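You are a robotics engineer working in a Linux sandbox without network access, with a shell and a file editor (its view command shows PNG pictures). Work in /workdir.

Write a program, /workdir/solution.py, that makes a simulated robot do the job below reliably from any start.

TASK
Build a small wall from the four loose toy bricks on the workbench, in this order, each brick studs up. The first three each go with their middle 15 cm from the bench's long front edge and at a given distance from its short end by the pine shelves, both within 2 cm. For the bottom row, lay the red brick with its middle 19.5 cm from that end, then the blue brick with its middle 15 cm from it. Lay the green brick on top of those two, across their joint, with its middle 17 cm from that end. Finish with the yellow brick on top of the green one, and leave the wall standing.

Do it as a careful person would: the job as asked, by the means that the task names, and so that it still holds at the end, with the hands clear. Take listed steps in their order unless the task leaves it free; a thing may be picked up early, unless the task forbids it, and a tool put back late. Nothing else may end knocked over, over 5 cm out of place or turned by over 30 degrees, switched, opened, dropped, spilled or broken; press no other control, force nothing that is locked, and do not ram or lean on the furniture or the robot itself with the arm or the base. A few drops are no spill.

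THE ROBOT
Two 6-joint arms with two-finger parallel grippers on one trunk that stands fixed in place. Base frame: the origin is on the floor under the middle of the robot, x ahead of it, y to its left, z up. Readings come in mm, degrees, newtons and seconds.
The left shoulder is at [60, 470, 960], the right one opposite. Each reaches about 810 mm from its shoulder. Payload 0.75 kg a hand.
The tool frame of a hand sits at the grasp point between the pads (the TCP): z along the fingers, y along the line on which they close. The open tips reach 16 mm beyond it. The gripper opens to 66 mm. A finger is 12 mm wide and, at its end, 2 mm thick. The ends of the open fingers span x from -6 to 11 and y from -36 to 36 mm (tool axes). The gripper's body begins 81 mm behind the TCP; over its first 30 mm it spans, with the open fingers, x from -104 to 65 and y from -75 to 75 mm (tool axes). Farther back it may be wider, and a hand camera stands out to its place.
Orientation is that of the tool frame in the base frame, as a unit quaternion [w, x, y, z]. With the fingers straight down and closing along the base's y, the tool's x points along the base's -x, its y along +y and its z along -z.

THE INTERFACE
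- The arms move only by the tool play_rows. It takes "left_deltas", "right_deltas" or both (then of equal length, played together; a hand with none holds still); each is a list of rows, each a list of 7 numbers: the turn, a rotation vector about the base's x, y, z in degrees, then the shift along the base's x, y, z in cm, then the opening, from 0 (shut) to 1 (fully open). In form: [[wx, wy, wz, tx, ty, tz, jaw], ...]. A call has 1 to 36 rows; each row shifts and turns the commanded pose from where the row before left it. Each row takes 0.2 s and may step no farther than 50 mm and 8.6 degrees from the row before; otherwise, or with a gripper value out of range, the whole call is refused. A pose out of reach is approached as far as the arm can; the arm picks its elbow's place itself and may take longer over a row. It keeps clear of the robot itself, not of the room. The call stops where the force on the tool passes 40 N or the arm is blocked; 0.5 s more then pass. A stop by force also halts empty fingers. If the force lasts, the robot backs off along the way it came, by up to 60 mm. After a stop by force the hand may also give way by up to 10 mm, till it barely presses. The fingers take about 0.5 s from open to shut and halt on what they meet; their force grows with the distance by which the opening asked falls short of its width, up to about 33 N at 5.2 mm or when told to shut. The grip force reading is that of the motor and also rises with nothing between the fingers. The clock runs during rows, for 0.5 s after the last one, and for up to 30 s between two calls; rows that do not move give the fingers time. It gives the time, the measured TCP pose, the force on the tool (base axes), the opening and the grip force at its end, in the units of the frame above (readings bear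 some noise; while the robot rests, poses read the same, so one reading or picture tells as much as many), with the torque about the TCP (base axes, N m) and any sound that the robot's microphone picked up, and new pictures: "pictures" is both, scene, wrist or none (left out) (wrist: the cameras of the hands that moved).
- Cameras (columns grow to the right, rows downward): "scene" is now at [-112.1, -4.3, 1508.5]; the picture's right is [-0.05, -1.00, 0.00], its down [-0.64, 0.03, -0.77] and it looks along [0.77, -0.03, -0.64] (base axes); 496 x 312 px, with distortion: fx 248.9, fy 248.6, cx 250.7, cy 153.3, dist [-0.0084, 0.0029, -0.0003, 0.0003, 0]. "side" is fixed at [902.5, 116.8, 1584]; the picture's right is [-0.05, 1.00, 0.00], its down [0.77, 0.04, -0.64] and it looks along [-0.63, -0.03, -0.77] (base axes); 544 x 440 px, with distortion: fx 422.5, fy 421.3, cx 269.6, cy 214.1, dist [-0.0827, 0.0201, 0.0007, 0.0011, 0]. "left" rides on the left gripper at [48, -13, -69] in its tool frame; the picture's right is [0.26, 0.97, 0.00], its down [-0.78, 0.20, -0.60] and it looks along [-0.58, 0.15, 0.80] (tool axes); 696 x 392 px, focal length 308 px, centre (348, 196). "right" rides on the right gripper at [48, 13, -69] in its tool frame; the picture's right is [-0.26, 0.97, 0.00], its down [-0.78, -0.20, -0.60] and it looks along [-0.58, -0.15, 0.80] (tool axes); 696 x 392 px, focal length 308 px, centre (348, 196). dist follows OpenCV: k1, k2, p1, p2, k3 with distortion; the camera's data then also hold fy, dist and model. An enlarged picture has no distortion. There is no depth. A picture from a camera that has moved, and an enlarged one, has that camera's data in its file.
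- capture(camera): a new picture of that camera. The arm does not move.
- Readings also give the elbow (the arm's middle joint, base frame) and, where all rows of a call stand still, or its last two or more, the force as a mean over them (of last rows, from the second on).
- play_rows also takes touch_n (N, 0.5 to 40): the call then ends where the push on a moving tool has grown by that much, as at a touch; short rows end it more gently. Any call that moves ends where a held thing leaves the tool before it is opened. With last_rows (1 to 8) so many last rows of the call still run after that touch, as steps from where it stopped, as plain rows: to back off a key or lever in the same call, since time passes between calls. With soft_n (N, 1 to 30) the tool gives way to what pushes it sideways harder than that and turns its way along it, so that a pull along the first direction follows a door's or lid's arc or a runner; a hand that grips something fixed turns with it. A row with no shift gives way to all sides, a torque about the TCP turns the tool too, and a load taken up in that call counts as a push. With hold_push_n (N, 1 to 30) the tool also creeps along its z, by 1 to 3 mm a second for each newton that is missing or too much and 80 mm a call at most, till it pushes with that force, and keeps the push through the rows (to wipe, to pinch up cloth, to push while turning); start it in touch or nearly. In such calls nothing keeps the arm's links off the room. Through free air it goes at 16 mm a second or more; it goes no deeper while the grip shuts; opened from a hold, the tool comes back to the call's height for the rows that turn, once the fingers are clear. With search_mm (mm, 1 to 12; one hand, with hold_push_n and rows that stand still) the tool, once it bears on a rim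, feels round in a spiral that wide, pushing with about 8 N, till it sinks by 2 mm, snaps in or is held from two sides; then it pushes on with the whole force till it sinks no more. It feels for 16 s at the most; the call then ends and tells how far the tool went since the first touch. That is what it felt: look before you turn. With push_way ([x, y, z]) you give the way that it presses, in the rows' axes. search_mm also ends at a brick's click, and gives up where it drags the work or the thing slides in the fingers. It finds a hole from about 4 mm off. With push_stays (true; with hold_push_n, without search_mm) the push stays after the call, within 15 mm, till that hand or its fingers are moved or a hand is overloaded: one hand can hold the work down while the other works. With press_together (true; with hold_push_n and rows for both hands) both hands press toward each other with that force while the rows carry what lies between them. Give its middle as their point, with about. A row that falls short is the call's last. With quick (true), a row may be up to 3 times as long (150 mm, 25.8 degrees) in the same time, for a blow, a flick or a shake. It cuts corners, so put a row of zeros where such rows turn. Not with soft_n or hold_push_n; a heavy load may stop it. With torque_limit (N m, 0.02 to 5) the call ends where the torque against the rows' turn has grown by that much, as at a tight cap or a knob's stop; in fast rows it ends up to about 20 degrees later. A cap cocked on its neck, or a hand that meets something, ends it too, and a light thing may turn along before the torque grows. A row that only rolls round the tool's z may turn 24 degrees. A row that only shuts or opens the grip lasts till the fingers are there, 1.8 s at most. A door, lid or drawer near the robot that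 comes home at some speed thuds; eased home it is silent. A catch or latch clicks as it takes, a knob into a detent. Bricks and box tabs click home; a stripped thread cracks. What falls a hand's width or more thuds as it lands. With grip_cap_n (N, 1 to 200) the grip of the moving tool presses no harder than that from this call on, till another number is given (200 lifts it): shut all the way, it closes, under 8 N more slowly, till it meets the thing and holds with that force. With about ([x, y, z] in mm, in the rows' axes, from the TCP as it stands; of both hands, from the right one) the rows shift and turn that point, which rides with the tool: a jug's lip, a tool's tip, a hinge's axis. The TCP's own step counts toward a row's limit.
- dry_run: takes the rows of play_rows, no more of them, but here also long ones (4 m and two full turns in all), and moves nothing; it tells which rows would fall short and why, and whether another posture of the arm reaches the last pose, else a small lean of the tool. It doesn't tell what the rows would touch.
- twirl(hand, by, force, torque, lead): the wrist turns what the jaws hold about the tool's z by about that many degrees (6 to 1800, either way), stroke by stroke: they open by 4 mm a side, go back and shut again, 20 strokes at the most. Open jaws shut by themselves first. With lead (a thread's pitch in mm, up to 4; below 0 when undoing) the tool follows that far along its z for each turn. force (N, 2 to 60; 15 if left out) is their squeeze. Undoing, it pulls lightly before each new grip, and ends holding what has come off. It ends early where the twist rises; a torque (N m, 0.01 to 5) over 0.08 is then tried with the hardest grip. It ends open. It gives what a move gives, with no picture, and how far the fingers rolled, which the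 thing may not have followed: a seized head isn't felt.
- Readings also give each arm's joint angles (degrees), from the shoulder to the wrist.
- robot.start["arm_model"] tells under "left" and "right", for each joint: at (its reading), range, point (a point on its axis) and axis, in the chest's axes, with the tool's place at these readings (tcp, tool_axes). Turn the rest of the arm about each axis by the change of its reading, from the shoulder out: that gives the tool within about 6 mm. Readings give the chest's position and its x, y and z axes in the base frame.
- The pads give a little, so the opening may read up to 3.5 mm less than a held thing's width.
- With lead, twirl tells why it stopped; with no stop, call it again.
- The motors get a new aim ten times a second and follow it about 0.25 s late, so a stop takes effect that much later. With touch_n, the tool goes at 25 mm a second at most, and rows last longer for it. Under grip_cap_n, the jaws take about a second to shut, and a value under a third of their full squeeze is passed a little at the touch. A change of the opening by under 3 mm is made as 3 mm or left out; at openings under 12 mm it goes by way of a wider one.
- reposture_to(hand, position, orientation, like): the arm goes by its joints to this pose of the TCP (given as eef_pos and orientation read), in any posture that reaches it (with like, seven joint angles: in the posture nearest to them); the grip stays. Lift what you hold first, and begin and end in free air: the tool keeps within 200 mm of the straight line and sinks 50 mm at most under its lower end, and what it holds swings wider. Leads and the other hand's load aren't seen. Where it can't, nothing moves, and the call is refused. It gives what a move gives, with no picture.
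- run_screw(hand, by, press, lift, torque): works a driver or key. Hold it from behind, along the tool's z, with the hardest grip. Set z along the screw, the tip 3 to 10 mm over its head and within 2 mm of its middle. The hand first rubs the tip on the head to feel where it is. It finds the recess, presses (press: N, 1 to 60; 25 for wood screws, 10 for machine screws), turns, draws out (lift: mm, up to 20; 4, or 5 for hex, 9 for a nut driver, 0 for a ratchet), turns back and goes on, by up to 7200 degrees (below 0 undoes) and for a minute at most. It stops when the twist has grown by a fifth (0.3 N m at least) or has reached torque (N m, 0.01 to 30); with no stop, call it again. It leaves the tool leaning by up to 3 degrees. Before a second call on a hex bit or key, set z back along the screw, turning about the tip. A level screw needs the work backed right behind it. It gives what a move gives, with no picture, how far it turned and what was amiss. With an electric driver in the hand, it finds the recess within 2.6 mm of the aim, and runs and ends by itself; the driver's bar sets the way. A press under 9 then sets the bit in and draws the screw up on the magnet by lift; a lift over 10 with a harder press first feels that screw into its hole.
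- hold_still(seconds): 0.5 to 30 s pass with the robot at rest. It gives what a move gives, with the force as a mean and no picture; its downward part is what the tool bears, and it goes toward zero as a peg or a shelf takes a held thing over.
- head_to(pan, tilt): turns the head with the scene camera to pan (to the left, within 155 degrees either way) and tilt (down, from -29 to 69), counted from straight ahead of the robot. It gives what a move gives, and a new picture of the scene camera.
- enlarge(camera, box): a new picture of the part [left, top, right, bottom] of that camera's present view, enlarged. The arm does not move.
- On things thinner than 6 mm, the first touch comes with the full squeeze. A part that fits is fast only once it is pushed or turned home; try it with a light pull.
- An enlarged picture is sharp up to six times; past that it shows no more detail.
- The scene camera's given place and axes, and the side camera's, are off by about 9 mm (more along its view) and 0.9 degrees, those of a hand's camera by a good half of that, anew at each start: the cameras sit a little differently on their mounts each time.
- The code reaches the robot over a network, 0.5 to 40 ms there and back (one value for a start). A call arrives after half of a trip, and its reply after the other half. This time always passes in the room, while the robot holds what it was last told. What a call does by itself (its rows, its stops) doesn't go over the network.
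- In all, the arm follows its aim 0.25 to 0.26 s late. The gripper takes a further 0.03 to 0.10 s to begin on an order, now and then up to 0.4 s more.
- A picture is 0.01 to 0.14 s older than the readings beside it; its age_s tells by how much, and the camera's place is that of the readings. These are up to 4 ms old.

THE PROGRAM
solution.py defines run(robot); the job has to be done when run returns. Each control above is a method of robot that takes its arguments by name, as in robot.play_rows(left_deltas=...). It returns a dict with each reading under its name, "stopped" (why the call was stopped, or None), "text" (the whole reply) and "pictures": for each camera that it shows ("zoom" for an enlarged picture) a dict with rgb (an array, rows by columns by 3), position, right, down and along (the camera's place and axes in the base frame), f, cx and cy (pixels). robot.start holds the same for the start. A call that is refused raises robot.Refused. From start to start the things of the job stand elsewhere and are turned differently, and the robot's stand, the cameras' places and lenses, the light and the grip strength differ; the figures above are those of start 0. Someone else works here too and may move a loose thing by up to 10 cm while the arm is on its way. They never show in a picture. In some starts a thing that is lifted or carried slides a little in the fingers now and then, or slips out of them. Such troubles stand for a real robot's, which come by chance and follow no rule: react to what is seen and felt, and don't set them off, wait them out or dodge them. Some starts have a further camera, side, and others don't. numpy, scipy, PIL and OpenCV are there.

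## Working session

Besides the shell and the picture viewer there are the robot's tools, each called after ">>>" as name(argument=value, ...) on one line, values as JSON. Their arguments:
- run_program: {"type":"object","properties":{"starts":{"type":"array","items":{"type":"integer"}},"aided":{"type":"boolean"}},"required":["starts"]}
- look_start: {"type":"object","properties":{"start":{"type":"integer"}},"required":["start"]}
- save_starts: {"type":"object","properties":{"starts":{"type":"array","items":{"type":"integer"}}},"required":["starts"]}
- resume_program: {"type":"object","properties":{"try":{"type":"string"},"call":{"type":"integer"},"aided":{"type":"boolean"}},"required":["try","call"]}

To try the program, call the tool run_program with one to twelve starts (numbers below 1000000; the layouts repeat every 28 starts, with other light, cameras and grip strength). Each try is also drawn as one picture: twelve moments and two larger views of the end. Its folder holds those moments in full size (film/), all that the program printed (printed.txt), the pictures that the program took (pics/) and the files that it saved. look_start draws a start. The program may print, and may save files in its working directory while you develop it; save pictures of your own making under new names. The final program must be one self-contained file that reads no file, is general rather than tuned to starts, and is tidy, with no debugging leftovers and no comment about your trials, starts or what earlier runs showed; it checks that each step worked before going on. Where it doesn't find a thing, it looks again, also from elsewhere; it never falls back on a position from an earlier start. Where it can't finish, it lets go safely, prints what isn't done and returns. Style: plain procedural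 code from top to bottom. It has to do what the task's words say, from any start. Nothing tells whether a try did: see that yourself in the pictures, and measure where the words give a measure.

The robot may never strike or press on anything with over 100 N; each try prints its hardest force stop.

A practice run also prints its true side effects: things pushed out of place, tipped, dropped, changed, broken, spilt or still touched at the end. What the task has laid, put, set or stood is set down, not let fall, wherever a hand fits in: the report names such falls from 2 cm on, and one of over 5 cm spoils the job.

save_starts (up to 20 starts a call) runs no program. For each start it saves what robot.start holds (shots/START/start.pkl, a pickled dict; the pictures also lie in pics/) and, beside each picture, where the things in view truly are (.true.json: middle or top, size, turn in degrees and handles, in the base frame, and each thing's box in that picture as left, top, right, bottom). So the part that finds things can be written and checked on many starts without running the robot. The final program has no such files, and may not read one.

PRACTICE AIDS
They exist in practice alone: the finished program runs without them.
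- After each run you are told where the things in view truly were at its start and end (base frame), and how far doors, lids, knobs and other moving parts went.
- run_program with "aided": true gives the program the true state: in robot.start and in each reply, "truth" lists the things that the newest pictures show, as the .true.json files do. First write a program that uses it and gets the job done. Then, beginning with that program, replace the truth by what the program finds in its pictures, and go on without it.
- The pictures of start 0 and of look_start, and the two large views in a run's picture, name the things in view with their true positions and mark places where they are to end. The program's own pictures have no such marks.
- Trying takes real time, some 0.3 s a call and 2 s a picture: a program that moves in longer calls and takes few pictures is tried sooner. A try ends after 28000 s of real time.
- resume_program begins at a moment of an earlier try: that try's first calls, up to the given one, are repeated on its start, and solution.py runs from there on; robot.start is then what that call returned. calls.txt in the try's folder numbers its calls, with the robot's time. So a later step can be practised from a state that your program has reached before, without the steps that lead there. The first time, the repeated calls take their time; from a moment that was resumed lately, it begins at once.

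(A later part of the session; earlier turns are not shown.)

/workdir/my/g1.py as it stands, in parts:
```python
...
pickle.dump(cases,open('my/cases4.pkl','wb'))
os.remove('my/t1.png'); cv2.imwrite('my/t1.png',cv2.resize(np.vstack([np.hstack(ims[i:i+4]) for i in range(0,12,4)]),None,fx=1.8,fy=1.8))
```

>>> run_program(starts=[124,125,126,127,129,130,131,133,134,136,137,139])

```text
start 124: the program ran to its end; ended at 270 s after 170 calls; force stops 0; side effects: none; picture: runs/039_start124/film.png
truly, at the start (base frame, mm): building block middle [616.0, 166.0, 867.0], turned 169.0 degrees; building block middle [411.0, 33.0, 867.0], turned 76.0 degrees; building block middle [606.0, 243.0, 867.0], turned 37.0 degrees; building block middle [317.0, 78.0, 867.0], turned -53.0 degrees; wood screw middle [548.0, -131.0, 898.0], slid to 0.0 (shut 0.0, open 15.0); batten with a screw middle [548.0, -131.0, 877.0], turned -135.0 degrees; orange-banded battery pack middle [589.0, -23.0, 885.0], turned -135.0 degrees; cordless driver trigger middle [640.0, -100.0, 885.0], slid to -0.0 (shut 0.0, open 8.0); cordless driver chuck middle [624.0, -175.0, 885.0], turned to 0.0 degrees (shut 0.0, open 360.0); cordless driver middle [638.0, -94.0, 885.0], turned -135.0 degrees; white-banded battery pack middle [689.0, -251.0, 880.0], turned -135.0 degrees; bench drawer marked drivers middle [654.0, 53.0, 704.0], slid to 0.0 (shut 0.0, open 464.0)
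truly, at the end (base frame, mm): building block middle [512.0, 89.0, 867.0], turned -135.0 degrees; bare front strip of the workbench top [1096.0, 714.0, 860.0], turned -135.0 degrees; building block middle [479.0, 57.0, 867.0], turned 44.0 degrees; building block middle [496.0, 73.0, 881.0], turned 44.0 degrees; building block middle [497.0, 72.0, 895.0], turned 45.0 degrees; wood screw middle [548.0, -131.0, 898.0], slid to 0.0 (shut 0.0, open 15.0); batten with a screw middle [548.0, -131.0, 877.0], turned -135.0 degrees; cordless driver chuck middle [624.0, -175.0, 885.0], turned to 0.0 degrees (shut 0.0, open 360.0); building block middle [538.0, -603.0, 1091.0], turned -125.0 degrees; building block middle [508.0, -570.0, 811.0], turned -126.0 degrees; building block middle [545.0, -536.0, 811.0], turned -136.0 degrees; building block middle [469.0, -608.0, 811.0], turned -142.0 degrees; building block middle [611.0, -526.0, 1091.0], turned -145.0 degrees
truly, parts that move: wood screw slides from 0 (shut) to 15 (open) mm: 0 at the start, 0 to 0 on the way, 0 at the end; cordless driver trigger slides from 0 (shut) to 8 (open) mm: -0 at the start, -0 to -0 on the way, -0 at the end; cordless driver chuck turns from 0 (shut) to 360 (open) degrees: 0 at the start, 0 to 0 on the way, 0 at the end; bench drawer marked drivers slides from 0 (shut) to 464 (open) mm: 0 at the start, 0 to 0 on the way, 0 at the end; battery charger drain key slides from 0 (shut) to 3 (open) mm: -0 at the start, -0 to -0 on the way, -0 at the end; battery tester test key slides from 0 (shut) to 3 (open) mm: -0 at the start, -0 to -0 on the way, -0 at the end
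red: row 1, 19.5 cm from the end, 15.4 cm from the front
blue: row 1, 14.9 cm from the end, 15.3 cm from the front
green: row 2, 17.2 cm from the end, 15.5 cm from the front
yellow: row 3, 17.2 cm from the end, 15.6 cm from the front

start 125: the program ran to its end; ended at 222 s after 141 calls; force stops 0; side effects: none; picture: runs/039_start125/film.png
truly, at the start (base frame, mm): building block middle [608.0, 143.0, 867.0], turned -105.0 degrees; building block middle [565.0, -30.0, 867.0], turned -4.0 degrees; building block middle [486.0, 132.0, 867.0], turned 0.0 degrees; building block middle [411.0, 88.0, 867.0], turned -79.0 degrees; wood screw middle [583.0, -166.0, 898.0], slid to 0.0 (shut 0.0, open 15.0); batten with a screw middle [583.0, -166.0, 877.0], turned -135.0 degrees; orange-banded battery pack middle [624.0, -58.0, 885.0], turned -135.0 degrees; cordless driver chuck middle [659.0, -211.0, 885.0], turned to 0.0 degrees (shut 0.0, open 360.0); cordless driver trigger middle [675.0, -135.0, 885.0], slid to -0.0 (shut 0.0, open 8.0)
truly, at the end (base frame, mm): building block middle [545.0, 56.0, 867.0], turned -135.0 degrees; bare front strip of the workbench top [1131.0, 679.0, 860.0], turned -135.0 degrees; building block middle [514.0, 25.0, 867.0], turned 45.0 degrees; building block middle [529.0, 38.0, 881.0], turned 45.0 degrees; building block middle [530.0, 38.0, 895.0], turned -135.0 degrees; wood screw middle [583.0, -166.0, 898.0], slid to 0.0 (shut 0.0, open 15.0); batten with a screw middle [583.0, -166.0, 877.0], turned -135.0 degrees; cordless driver chuck middle [659.0, -211.0, 885.0], turned to 0.0 degrees (shut 0.0, open 360.0)
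truly, parts that move: wood screw slides from 0 (shut) to 15 (open) mm: 0 at the start, 0 to 0 on the way, 0 at the end; cordless driver chuck turns from 0 (shut) to 360 (open) degrees: 0 at the start, 0 to 0 on the way, 0 at the end; cordless driver trigger slides from 0 (shut) to 8 (open) mm: -0 at the start, -0 to -0 on the way, -0 at the end; battery charger drain key slides from 0 (shut) to 3 (open) mm: -0 at the start, -0 to -0 on the way, -0 at the end; bench drawer marked drivers slides from 0 (shut) to 464 (open) mm: 0 at the start, 0 to 0 on the way, 0 at the end
red: row 1, 19.5 cm from the end, 15.3 cm from the front
blue: row 1, 15.1 cm from the end, 15.3 cm from the front
green: row 2, 17.1 cm from the end, 15.3 cm from the front
yellow: row 3, 17.2 cm from the end, 15.4 cm from the front

start 126: the program ran to its end; ended at 346 s after 201 calls; force stops 0; side effects: none; picture: runs/039_start126/film.png
truly, at the start (base frame, mm): building block middle [686.0, 165.0, 867.0], turned -66.0 degrees; building block middle [402.0, 88.0, 867.0], turned -151.0 degrees; building block middle [640.0, 241.0, 867.0], turned -12.0 degrees; building block middle [449.0, 136.0, 867.0], turned -134.0 degrees; wood screw middle [619.0, -131.0, 898.0], slid to 0.0 (shut 0.0, open 15.0); batten with a screw middle [619.0, -131.0, 877.0], turned -135.0 degrees; orange-banded battery pack middle [659.0, -23.0, 885.0], turned -135.0 degrees
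truly, at the end (base frame, mm): building block middle [580.0, 91.0, 867.0], turned 45.0 degrees; bare front strip of the workbench top [1167.0, 714.0, 860.0], turned -135.0 degrees; building block middle [550.0, 56.0, 867.0], turned -135.0 degrees; building block middle [566.0, 73.0, 881.0], turned 45.0 degrees; building block middle [566.0, 73.0, 895.0], turned -135.0 degrees; wood screw middle [619.0, -131.0, 898.0], slid to 0.0 (shut 0.0, open 15.0); batten with a screw middle [619.0, -131.0, 877.0], turned -135.0 degrees
truly, parts that move: wood screw slides from 0 (shut) to 15 (open) mm: 0 at the start, 0 to 0 on the way, 0 at the end; cordless driver trigger slides from 0 (shut) to 8 (open) mm: -0 at the start, -0 to -0 on the way, -0 at the end; battery charger drain key slides from 0 (shut) to 3 (open) mm: -0 at the start, -0 to -0 on the way, -0 at the end; bench drawer marked drivers slides from 0 (shut) to 464 (open) mm: 0 at the start, 0 to 0 on the way, 0 at the end; battery tester test key slides from 0 (shut) to 3 (open) mm: -0 at the start, -0 to -0 on the way, -0 at the end; cordless driver chuck turns from 0 (shut) to 360 (open) degrees: 0 at the start, 0 to 0 on the way, 0 at the end
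red: row 1, 19.6 cm from the end, 15.2 cm from the front
blue: row 1, 15.0 cm from the end, 15.5 cm from the front
green: row 2, 17.3 cm from the end, 15.4 cm from the front
yellow: row 3, 17.3 cm from the end, 15.5 cm from the front

start 127: the program ran to its end; ended at 203 s after 133 calls; force stops 0; side effects: none; picture: runs/039_start127/film.png
truly, at the start (base frame, mm): building block middle [523.0, 164.0, 867.0], turned -98.0 degrees; building block middle [503.0, -1.0, 867.0], turned 179.0 degrees; building block middle [438.0, 142.0, 867.0], turned -172.0 degrees; building block middle [410.0, 83.0, 867.0], turned -75.0 degrees; wood screw middle [548.0, -131.0, 898.0], slid to 0.0 (shut 0.0, open 15.0); batten with a screw middle [548.0, -131.0, 877.0], turned -135.0 degrees; orange-banded battery pack middle [589.0, -23.0, 885.0], turned -135.0 degrees; cordless driver trigger middle [640.0, -100.0, 885.0], slid to -0.0 (shut 0.0, open 8.0); cordless driver chuck middle [624.0, -175.0, 885.0], turned to 0.0 degrees (shut 0.0, open 360.0); cordless driver middle [638.0, -94.0, 885.0], turned -135.0 degrees; white-banded battery pack middle [689.0, -251.0, 880.0], turned -135.0 degrees
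truly, at the end (base frame, mm): building block middle [511.0, 89.0, 867.0], turned -135.0 degrees; bare front strip of the workbench top [1096.0, 714.0, 860.0], turned -135.0 degrees; building block middle [481.0, 56.0, 867.0], turned -135.0 degrees; building block middle [496.0, 72.0, 881.0], turned -135.0 degrees; building block middle [497.0, 72.0, 895.0], turned -135.0 degrees; wood screw middle [548.0, -131.0, 898.0], slid to 0.0 (shut 0.0, open 15.0); batten with a screw middle [548.0, -131.0, 877.0], turned -135.0 degrees; cordless driver chuck middle [624.0, -175.0, 885.0], turned to 0.0 degrees (shut 0.0, open 360.0); building block middle [538.0, -603.0, 1091.0], turned -125.0 degrees; building block middle [545.0, -536.0, 811.0], turned -136.0 degrees; building block middle [469.0, -608.0, 811.0], turned -142.0 degrees; building block middle [611.0, -526.0, 1091.0], turned -145.0 degrees; yellow block tray middle [569.0, -598.0, 1100.0], turned -135.0 degrees
truly, parts that move: wood screw slides from 0 (shut) to 15 (open) mm: 0 at the start, 0 to 0 on the way, 0 at the end; cordless driver trigger slides from 0 (shut) to 8 (open) mm: -0 at the start, -0 to -0 on the way, -0 at the end; cordless driver chuck turns from 0 (shut) to 360 (open) degrees: 0 at the start, 0 to 0 on the way, 0 at the end; bench drawer marked drivers slides from 0 (shut) to 464 (open) mm: 0 at the start, 0 to 0 on the way, 0 at the end; battery charger drain key slides from 0 (shut) to 3 (open) mm: -0 at the start, -0 to -0 on the way, -0 at the end
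red: row 1, 19.5 cm from the end, 15.4 cm from the front
blue: row 1, 15.0 cm from the end, 15.6 cm from the front
green: row 2, 17.2 cm from the end, 15.6 cm from the front
yellow: row 3, 17.2 cm from the end, 15.6 cm from the front

start 129: the program ran to its end; ended at 336 s after 205 calls; force stops 0; side effects: none; picture: runs/039_start129/film.png
truly, at the start (base frame, mm): building block middle [606.0, 202.0, 867.0], turned 173.0 degrees; building block middle [561.0, -21.0, 867.0], turned 90.0 degrees; building block middle [509.0, 165.0, 867.0], turned 57.0 degrees; building block middle [486.0, 81.0, 867.0], turned -61.0 degrees; wood screw middle [583.0, -166.0, 898.0], slid to 0.0 (shut 0.0, open 15.0); batten with a screw middle [583.0, -166.0, 877.0], turned -135.0 degrees; orange-banded battery pack middle [624.0, -58.0, 885.0], turned -135.0 degrees; cordless driver trigger middle [675.0, -135.0, 885.0], slid to -0.0 (shut 0.0, open 8.0); cordless driver chuck middle [659.0, -211.0, 885.0], turned to 0.0 degrees (shut 0.0, open 360.0); cordless driver middle [674.0, -129.0, 885.0], turned -135.0 degrees
truly, at the end (base frame, mm): building block middle [545.0, 56.0, 867.0], turned -135.0 degrees; bare front strip of the workbench top [1131.0, 679.0, 860.0], turned -135.0 degrees; building block middle [514.0, 23.0, 867.0], turned -135.0 degrees; building block middle [531.0, 38.0, 881.0], turned 46.0 degrees; building block middle [532.0, 39.0, 895.0], turned -135.0 degrees; wood screw middle [583.0, -166.0, 898.0], slid to 0.0 (shut 0.0, open 15.0); batten with a screw middle [583.0, -166.0, 877.0], turned -135.0 degrees; cordless driver chuck middle [659.0, -211.0, 885.0], turned to 0.0 degrees (shut 0.0, open 360.0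)
truly, parts that move: wood screw slides from 0 (shut) to 15 (open) mm: 0 at the start, 0 to 0 on the way, 0 at the end; cordless driver trigger slides from 0 (shut) to 8 (open) mm: -0 at the start, -0 to -0 on the way, -0 at the end; cordless driver chuck turns from 0 (shut) to 360 (open) degrees: 0 at the start, 0 to 0 on the way, 0 at the end; bench drawer marked drivers slides from 0 (shut) to 464 (open) mm: 0 at the start, 0 to 0 on the way, 0 at the end; battery charger drain key slides from 0 (shut) to 3 (open) mm: -0 at the start, -0 to -0 on the way, -0 at the end; battery tester test key slides from 0 (shut) to 3 (open) mm: -0 at the start, -0 to -0 on the way, -0 at the end
red: row 1, 19.5 cm from the end, 15.2 cm from the front
blue: row 1, 15.0 cm from the end, 15.3 cm from the front
green: row 2, 17.3 cm from the end, 15.4 cm from the front
yellow: row 3, 17.4 cm from the end, 15.5 cm from the front

start 130: the program ran to its end; ended at 285 s after 172 calls; force stops 0; side effects: none; picture: runs/039_start130/film.png
truly, at the start (base frame, mm): building block middle [494.0, 182.0, 867.0], turned -116.0 degrees; bare front strip of the workbench top [1167.0, 714.0, 860.0], turned -135.0 degrees; building block middle [574.0, -1.0, 867.0], turned 41.0 degrees; building block middle [623.0, 271.0, 867.0], turned -22.0 degrees; building block middle [457.0, 7.0, 867.0], turned -139.0 degrees; wood screw middle [619.0, -131.0, 898.0], slid to 0.0 (shut 0.0, open 15.0); batten with a screw middle [619.0, -131.0, 877.0], turned -135.0 degrees; orange-banded battery pack middle [659.0, -23.0, 885.0], turned -135.0 degrees
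truly, at the end (base frame, mm): building block middle [579.0, 89.0, 867.0], turned -136.0 degrees; bare front strip of the workbench top [1167.0, 714.0, 860.0], turned -135.0 degrees; building block middle [546.0, 59.0, 867.0], turned 46.0 degrees; building block middle [563.0, 74.0, 881.0], turned 45.0 degrees; building block middle [563.0, 73.0, 895.0], turned -135.0 degrees; wood screw middle [619.0, -131.0, 898.0], slid to 0.0 (shut 0.0, open 15.0); batten with a screw middle [619.0, -131.0, 877.0], turned -135.0 degrees
truly, parts that move: wood screw slides from 0 (shut) to 15 (open) mm: 0 at the start, 0 to 0 on the way, 0 at the end; cordless driver trigger slides from 0 (shut) to 8 (open) mm: -0 at the start, -0 to -0 on the way, -0 at the end; bench drawer marked drivers slides from 0 (shut) to 464 (open) mm: 0 at the start, 0 to 0 on the way, 0 at the end; battery charger drain key slides from 0 (shut) to 3 (open) mm: -0 at the start, -0 to -0 on the way, -0 at the end; cordless driver chuck turns from 0 (shut) to 360 (open) degrees: 0 at the start, 0 to 0 on the way, 0 at the end; battery tester test key slides from 0 (shut) to 3 (open) mm: -0 at the start, -0 to -0 on the way, -0 at the end
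red: row 1, 19.3 cm from the end, 15.2 cm from the front
blue: row 1, 14.8 cm from the end, 15.0 cm from the front
green: row 2, 17.1 cm from the end, 15.2 cm from the front
yellow: row 3, 17.0 cm from the end, 15.3 cm from the front

start 131: the program ran to its end; ended at 239 s after 148 calls; force stops 0; side effects: none; picture: runs/039_start131/film.png
truly, at the start (base frame, mm): building block middle [611.0, 140.0, 867.0], turned -136.0 degrees; building block middle [465.0, 117.0, 867.0], turned -28.0 degrees; building block middle [400.0, 165.0, 867.0], turned -149.0 degrees; building block middle [389.0, -7.0, 867.0], turned -117.0 degrees; wood screw middle [548.0, -131.0, 898.0], slid to 0.0 (shut 0.0, open 15.0); batten with a screw middle [548.0, -131.0, 877.0], turned -135.0 degrees; orange-banded battery pack middle [589.0, -23.0, 885.0], turned -135.0 degrees; cordless driver trigger middle [640.0, -100.0, 885.0], slid to -0.0 (shut 0.0, open 8.0); cordless driver chuck middle [624.0, -175.0, 885.0], turned to 0.0 degrees (shut 0.0, open 360.0); cordless driver middle [638.0, -94.0, 885.0], turned -135.0 degrees; white-banded battery pack middle [689.0, -251.0, 880.0], turned -135.0 degrees
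truly, at the end (base frame, mm): building block middle [510.0, 92.0, 867.0], turned -135.0 degrees; bare front strip of the workbench top [1096.0, 714.0, 860.0], turned -135.0 degrees; building block middle [478.0, 57.0, 867.0], turned 45.0 degrees; building block middle [497.0, 72.0, 881.0], turned -135.0 degrees; building block middle [497.0, 72.0, 895.0], turned -135.0 degrees; wood screw middle [548.0, -131.0, 898.0], slid to 0.0 (shut 0.0, open 15.0); batten with a screw middle [548.0, -131.0, 877.0], turned -135.0 degrees; cordless driver chuck middle [624.0, -175.0, 885.0], turned to 0.0 degrees (shut 0.0, open 360.0); building block middle [538.0, -603.0, 1091.0], turned -125.0 degrees; building block middle [508.0, -570.0, 811.0], turned -126.0 degrees; building block middle [545.0, -536.0, 811.0], turned -136.0 degrees; building block middle [611.0, -526.0, 1091.0], turned -145.0 degrees
truly, parts that move: wood screw slides from 0 (shut) to 15 (open) mm: 0 at the start, 0 to 0 on the way, 0 at the end; cordless driver trigger slides from 0 (shut) to 8 (open) mm: -0 at the start, -0 to -0 on the way, -0 at the end; cordless driver chuck turns from 0 (shut) to 360 (open) degrees: 0 at the start, 0 to 0 on the way, 0 at the end; battery charger drain key slides from 0 (shut) to 3 (open) mm: -0 at the start, -0 to -0 on the way, -0 at the end; bench drawer marked drivers slides from 0 (shut) to 464 (open) mm: 0 at the start, 0 to 0 on the way, 0 at the end
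red: row 1, 19.6 cm from the end, 15.1 cm from the front
blue: row 1, 14.9 cm from the end, 15.4 cm from the front
green: row 2, 17.3 cm from the end, 15.6 cm from the front
yellow: row 3, 17.3 cm from the end, 15.6 cm from the front

start 133: the program ran to its end; ended at 212 s after 133 calls; force stops 0; side effects: none; picture: runs/039_start133/film.png
truly, at the start (base frame, mm): building block middle [449.0, 117.0, 867.0], turned 18.0 degrees; bare front strip of the workbench top [1096.0, 714.0, 860.0], turned -135.0 degrees; building block middle [408.0, -9.0, 867.0], turned -108.0 degrees; building block middle [396.0, 126.0, 867.0], turned 39.0 degrees; building block middle [378.0, 48.0, 867.0], turned 49.0 degrees; wood screw middle [548.0, -131.0, 898.0], slid to 0.0 (shut 0.0, open 15.0); batten with a screw middle [548.0, -131.0, 877.0], turned -135.0 degrees; orange-banded battery pack middle [589.0, -23.0, 885.0], turned -135.0 degrees; cordless driver chuck middle [624.0, -175.0, 885.0], turned to 0.0 degrees (shut 0.0, open 360.0); cordless driver trigger middle [640.0, -100.0, 885.0], slid to -0.0 (shut 0.0, open 8.0); cordless driver middle [638.0, -94.0, 885.0], turned -135.0 degrees
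truly, at the end (base frame, mm): building block middle [508.0, 91.0, 867.0], turned 45.0 degrees; bare front strip of the workbench top [1096.0, 714.0, 860.0], turned -135.0 degrees; building block middle [477.0, 59.0, 867.0], turned -135.0 degrees; building block middle [494.0, 74.0, 881.0], turned 45.0 degrees; building block middle [495.0, 74.0, 895.0], turned 45.0 degrees; wood screw middle [548.0, -131.0, 898.0], slid to 0.0 (shut 0.0, open 15.0); batten with a screw middle [548.0, -131.0, 877.0], turned -135.0 degrees; cordless driver chuck middle [624.0, -175.0, 885.0], turned to 0.0 degrees (shut 0.0, open 360.0); building block middle [538.0, -603.0, 1091.0], turned -125.0 degrees; building block middle [469.0, -608.0, 811.0], turned -142.0 degrees; building block middle [611.0, -526.0, 1091.0], turned -145.0 degrees
truly, parts that move: wood screw slides from 0 (shut) to 15 (open) mm: 0 at the start, 0 to 0 on the way, 0 at the end; cordless driver chuck turns from 0 (shut) to 360 (open) degrees: 0 at the start, 0 to 0 on the way, 0 at the end; cordless driver trigger slides from 0 (shut) to 8 (open) mm: -0 at the start, -0 to -0 on the way, -0 at the end; bench drawer marked drivers slides from 0 (shut) to 464 (open) mm: 0 at the start, 0 to 0 on the way, 0 at the end; battery charger drain key slides from 0 (shut) to 3 (open) mm: -0 at the start, -0 to -0 on the way, -0 at the end
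red: row 1, 19.5 cm from the end, 15.1 cm from the front
blue: row 1, 15.0 cm from the end, 15.2 cm from the front
green: row 2, 17.3 cm from the end, 15.2 cm from the front
yellow: row 3, 17.3 cm from the end, 15.3 cm from the front

start 134: the program ran to its end; ended at 253 s after 148 calls; force stops 0; side effects: none; picture: runs/039_start134/film.png
truly, at the start (base frame, mm): building block middle [653.0, 0.0, 867.0], turned -146.0 degrees; bare front strip of the workbench top [1202.0, 679.0, 860.0], turned -135.0 degrees; building block middle [576.0, -49.0, 867.0], turned -137.0 degrees; building block middle [650.0, 196.0, 867.0], turned 17.0 degrees; building block middle [520.0, 48.0, 867.0], turned 72.0 degrees; wood screw middle [654.0, -166.0, 898.0], slid to 0.0 (shut 0.0, open 15.0); batten with a screw middle [654.0, -166.0, 877.0], turned -135.0 degrees; orange-banded battery pack middle [695.0, -58.0, 885.0], turned -135.0 degrees; cordless driver chuck middle [730.0, -211.0, 885.0], turned to 0.0 degrees (shut 0.0, open 360.0)
truly, at the end (base frame, mm): building block middle [614.0, 57.0, 867.0], turned -135.0 degrees; bare front strip of the workbench top [1202.0, 679.0, 860.0], turned -135.0 degrees; building block middle [584.0, 26.0, 867.0], turned -135.0 degrees; building block middle [600.0, 40.0, 881.0], turned 45.0 degrees; building block middle [600.0, 40.0, 895.0], turned 45.0 degrees
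truly, parts that move: wood screw slides from 0 (shut) to 15 (open) mm: 0 at the start, 0 to 0 on the way, 0 at the end; cordless driver chuck turns from 0 (shut) to 360 (open) degrees: 0 at the start, 0 to 0 on the way, 0 at the end; cordless driver trigger slides from 0 (shut) to 8 (open) mm: -0 at the start, -0 to -0 on the way, -0 at the end; bench drawer marked drivers slides from 0 (shut) to 464 (open) mm: 0 at the start, 0 to 0 on the way, 0 at the end; battery charger drain key slides from 0 (shut) to 3 (open) mm: -0 at the start, -0 to -0 on the way, -0 at the end
red: row 1, 19.5 cm from the end, 15.0 cm from the front
blue: row 1, 15.1 cm from the end, 15.1 cm from the front
green: row 2, 17.3 cm from the end, 15.2 cm from the front
yellow: row 3, 17.3 cm from the end, 15.2 cm from the front

start 136: the program ran to its end; ended at 319 s after 191 calls; force stops 0; side effects: none; picture: runs/039_start136/film.png
truly, at the start (base frame, mm): building block middle [484.0, 39.0, 867.0], turned -36.0 degrees; building block middle [450.0, -10.0, 867.0], turned -138.0 degrees; building block middle [554.0, 191.0, 867.0], turned 42.0 degrees; building block middle [397.0, 63.0, 867.0], turned 51.0 degrees; wood screw middle [583.0, -166.0, 898.0], slid to 0.0 (shut 0.0, open 15.0); batten with a screw middle [583.0, -166.0, 877.0], turned -135.0 degrees; orange-banded battery pack middle [624.0, -58.0, 885.0], turned -135.0 degrees; cordless driver trigger middle [675.0, -135.0, 885.0], slid to -0.0 (shut 0.0, open 8.0); cordless driver chuck middle [659.0, -211.0, 885.0], turned to 0.0 degrees (shut 0.0, open 360.0); cordless driver middle [674.0, -129.0, 885.0], turned -135.0 degrees
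truly, at the end (base frame, mm): building block middle [544.0, 56.0, 867.0], turned 45.0 degrees; bare front strip of the workbench top [1131.0, 679.0, 860.0], turned -135.0 degrees; building block middle [513.0, 25.0, 867.0], turned -135.0 degrees; building block middle [530.0, 39.0, 881.0], turned 45.0 degrees; building block middle [531.0, 38.0, 895.0], turned 45.0 degrees; wood screw middle [583.0, -166.0, 898.0], slid to 0.0 (shut 0.0, open 15.0); batten with a screw middle [583.0, -166.0, 877.0], turned -135.0 degrees; cordless driver chuck middle [659.0, -211.0, 885.0], turned to 0.0 degrees (shut 0.0, open 360.0)
truly, parts that move: wood screw slides from 0 (shut) to 15 (open) mm: 0 at the start, 0 to 0 on the way, 0 at the end; cordless driver trigger slides from 0 (shut) to 8 (open) mm: -0 at the start, -0 to -0 on the way, -0 at the end; cordless driver chuck turns from 0 (shut) to 360 (open) degrees: 0 at the start, 0 to 0 on the way, 0 at the end; bench drawer marked drivers slides from 0 (shut) to 464 (open) mm: 0 at the start, 0 to 0 on the way, 0 at the end; battery charger drain key slides from 0 (shut) to 3 (open) mm: -0 at the start, -0 to -0 on the way, -0 at the end; battery tester test key slides from 0 (shut) to 3 (open) mm: -0 at the start, -0 to -0 on the way, -0 at the end
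red: row 1, 19.5 cm from the end, 15.1 cm from the front
blue: row 1, 15.1 cm from the end, 15.1 cm from the front
green: row 2, 17.3 cm from the end, 15.3 cm from the front
yellow: row 3, 17.3 cm from the end, 15.5 cm from the front

start 137: the program ran to its end; ended at 208 s after 131 calls; force stops 0; side effects: none; picture: runs/039_start137/film.png
truly, at the start (base frame, mm): building block middle [532.0, 201.0, 867.0], turned -172.0 degrees; bare front strip of the workbench top [1131.0, 679.0, 860.0], turned -135.0 degrees; building block middle [429.0, 1.0, 867.0], turned -118.0 degrees; building block middle [549.0, 132.0, 867.0], turned 31.0 degrees; building block middle [434.0, 130.0, 867.0], turned -82.0 degrees; wood screw middle [583.0, -166.0, 898.0], slid to 0.0 (shut 0.0, open 15.0); batten with a screw middle [583.0, -166.0, 877.0], turned -135.0 degrees; orange-banded battery pack middle [624.0, -58.0, 885.0], turned -135.0 degrees; cordless driver trigger middle [675.0, -135.0, 885.0], slid to -0.0 (shut 0.0, open 8.0); cordless driver chuck middle [659.0, -211.0, 885.0], turned to 0.0 degrees (shut 0.0, open 360.0); cordless driver middle [674.0, -129.0, 885.0], turned -135.0 degrees
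truly, at the end (base frame, mm): building block middle [544.0, 55.0, 867.0], turned -135.0 degrees; bare front strip of the workbench top [1131.0, 679.0, 860.0], turned -135.0 degrees; building block middle [513.0, 22.0, 867.0], turned -135.0 degrees; building block middle [530.0, 36.0, 881.0], turned 45.0 degrees; building block middle [531.0, 36.0, 895.0], turned -135.0 degrees; wood screw middle [583.0, -166.0, 898.0], slid to 0.0 (shut 0.0, open 15.0); batten with a screw middle [583.0, -166.0, 877.0], turned -135.0 degrees; cordless driver chuck middle [659.0, -211.0, 885.0], turned to 0.0 degrees (shut 0.0, open 360.0)
truly, parts that move: wood screw slides from 0 (shut) to 15 (open) mm: 0 at the start, 0 to 0 on the way, 0 at the end; cordless driver trigger slides from 0 (shut) to 8 (open) mm: -0 at the start, -0 to -0 on the way, -0 at the end; cordless driver chuck turns from 0 (shut) to 360 (open) degrees: 0 at the start, 0 to 0 on the way, 0 at the end; bench drawer marked drivers slides from 0 (shut) to 464 (open) mm: 0 at the start, 0 to 0 on the way, 0 at the end; battery charger drain key slides from 0 (shut) to 3 (open) mm: -0 at the start, -0 to -0 on the way, -0 at the end
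red: row 1, 19.4 cm from the end, 15.2 cm from the front
blue: row 1, 15.0 cm from the end, 15.3 cm from the front
green: row 2, 17.1 cm from the end, 15.5 cm from the front
yellow: row 3, 17.1 cm from the end, 15.6 cm from the front

start 139: the program ran to its end; ended at 214 s after 134 calls; force stops 0; side effects: none; picture: runs/039_start139/film.png
truly, at the start (base frame, mm): building block middle [628.0, 182.0, 867.0], turned 69.0 degrees; bare front strip of the workbench top [1096.0, 714.0, 860.0], turned -135.0 degrees; building block middle [482.0, -8.0, 867.0], turned -141.0 degrees; building block middle [551.0, 141.0, 867.0], turned -100.0 degrees; building block middle [476.0, 119.0, 867.0], turned -118.0 degrees; wood screw middle [548.0, -131.0, 898.0], slid to 0.0 (shut 0.0, open 15.0); batten with a screw middle [548.0, -131.0, 877.0], turned -135.0 degrees; orange-banded battery pack middle [589.0, -23.0, 885.0], turned -135.0 degrees; cordless driver chuck middle [624.0, -175.0, 885.0], turned to 0.0 degrees (shut 0.0, open 360.0); cordless driver trigger middle [640.0, -100.0, 885.0], slid to -0.0 (shut 0.0, open 8.0); cordless driver middle [638.0, -94.0, 885.0], turned -135.0 degrees; white-banded battery pack middle [689.0, -251.0, 880.0], turned -135.0 degrees
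truly, at the end (base frame, mm): building block middle [508.0, 92.0, 867.0], turned 45.0 degrees; bare front strip of the workbench top [1096.0, 714.0, 860.0], turned -135.0 degrees; building block middle [477.0, 60.0, 867.0], turned -136.0 degrees; building block middle [493.0, 74.0, 881.0], turned -135.0 degrees; building block middle [492.0, 74.0, 895.0], turned -135.0 degrees; wood screw middle [548.0, -131.0, 898.0], slid to 0.0 (shut 0.0, open 15.0); batten with a screw middle [548.0, -131.0, 877.0], turned -135.0 degrees; cordless driver chuck middle [624.0, -175.0, 885.0], turned to 0.0 degrees (shut 0.0, open 360.0); building block middle [538.0, -603.0, 1091.0], turned -125.0 degrees; building block middle [508.0, -570.0, 811.0], turned -126.0 degrees; building block middle [545.0, -536.0, 811.0], turned -136.0 degrees; building block middle [469.0, -608.0, 811.0], turned -142.0 degrees; building block middle [611.0, -526.0, 1091.0], turned -145.0 degrees
truly, parts that move: wood screw slides from 0 (shut) to 15 (open) mm: 0 at the start, 0 to 0 on the way, 0 at the end; cordless driver chuck turns from 0 (shut) to 360 (open) degrees: 0 at the start, 0 to 0 on the way, 0 at the end; cordless driver trigger slides from 0 (shut) to 8 (open) mm: -0 at the start, -0 to -0 on the way, -0 at the end; battery charger drain key slides from 0 (shut) to 3 (open) mm: -0 at the start, -0 to -0 on the way, -0 at the end; bench drawer marked drivers slides from 0 (shut) to 464 (open) mm: 0 at the start, 0 to 0 on the way, 0 at the end; battery tester test key slides from 0 (shut) to 3 (open) mm: -0 at the start, -0 to -0 on the way, -0 at the end
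red: row 1, 19.5 cm from the end, 15.1 cm from the front
blue: row 1, 15.0 cm from the end, 15.2 cm from the front
green: row 2, 17.1 cm from the end, 15.2 cm from the front
yellow: row 3, 17.1 cm from the end, 15.2 cm from the front
```

```bash
cd /workdir && cat > my/t.py <<'EOF'
import numpy as np,glob,cv2,os
R={124:((548,-131),(512,89),(479,57),(496,73),(497,72)),125:((583,-166),(545,56),(514,25),(529,38),(530,38)),
126:((619,-131),(580,91),(550,56),(566,73),(566,73)),127:((548,-131),(511,89),(481,56),(496,72),(497,72)),
129:((583,-166),(545,56),(514,23),(531,38),(532,39)),130:((619,-131),(579,89),(546,59),(563,74),(563,73)),
131:((548,-131),(510,92),(478,57),(497,72),(497,72)),133:((548,-131),(508,91),(477,59),(494,74),(495,74)),
134:((654,-166),(614,57),(584,26),(600,40),(600,40)),136:((583,-166),(544,56),(513,25),(530,39),(531,38)),
137:((583,-166),(544,55),(513,22),(530,36),(531,36)),139:((548,-131),(508,92),(477,60),(493,74),(492,74))}
M=np.array([(-35,219),(-67,188),(-51,203)]); ims=[]
for s,v in R.items():
    v=np.array(v,float); print(s,'off marks',np.linalg.norm(v[1:4]-v[0]-M,axis=1).round(1),'yellow off green',np.linalg.norm(v[4]-v[3]).round(1))
    im=cv2.imread(sorted(glob.glob('runs/039_start%d/pics/*_zoom.png'%s))[-3]); h,w=im.shape[:2]
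    im=im[h//2-110:h//2+110,w//2-150:w//2+150].copy(); cv2.putText(im,str(s),(4,16),0,.55,(0,0,0),2); ims.append(im)
os.remove('my/t1.png'); cv2.imwrite('my/t1.png',np.vstack([np.hstack(ims[i:i+4]) for i in range(0,12,4)]))
EOF
python3 my/t.py; cmp solution.py my/final_1.py && echo same; grep -c -E "debug|truth|pickle|open\(" solution.py
```

```text
124 off marks [1.4 2.  1.4] yellow off green 1.4
125 off marks [4.2 3.6 3.2] yellow off green 1.0
126 off marks [5.  2.2 2.2] yellow off green 0.0
127 off marks [2.2 1.  1. ] yellow off green 1.0
129 off marks [4.2 2.2 1.4] yellow off green 1.4
130 off marks [5.1 6.3 5.4] yellow off green 1.0
131 off marks [5. 3. 0.] yellow off green 0.0
133 off marks [5.8 4.5 3.6] yellow off green 1.0
134 off marks [6.4 5.  4.2] yellow off green 0.0
136 off marks [5.  4.2 2.8] yellow off green 1.4
137 off marks [4.5 3.  2.2] yellow off green 1.0
139 off marks [6.4 5.  4.5] yellow off green 1.0
same
0
```

View /workdir/my/t1.png

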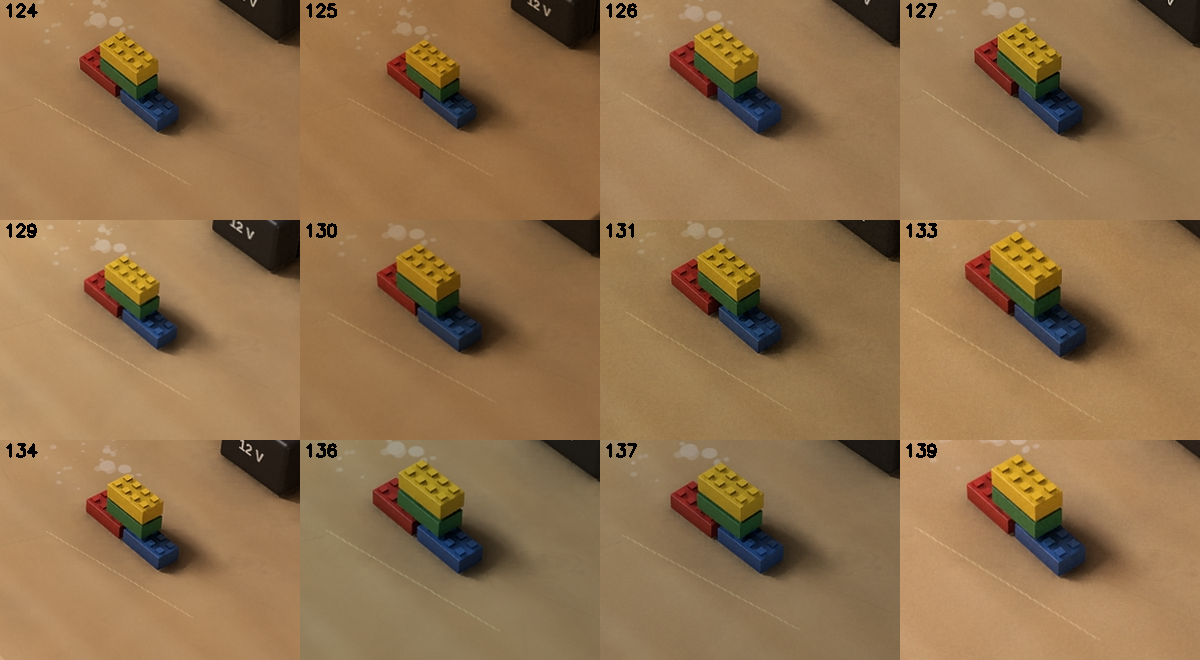

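View /workdir/runs/039_start136/film.png

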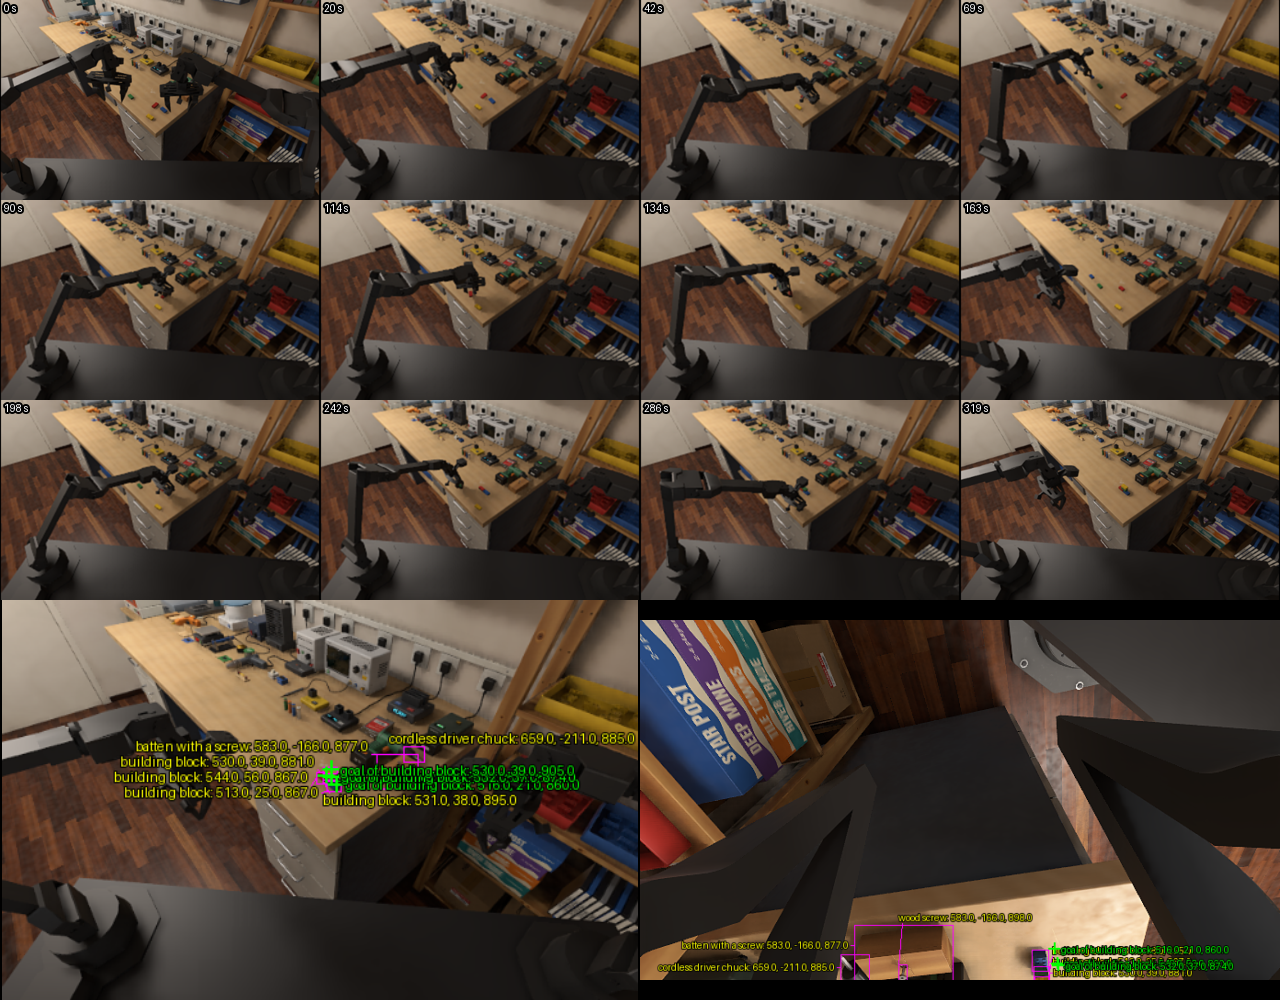

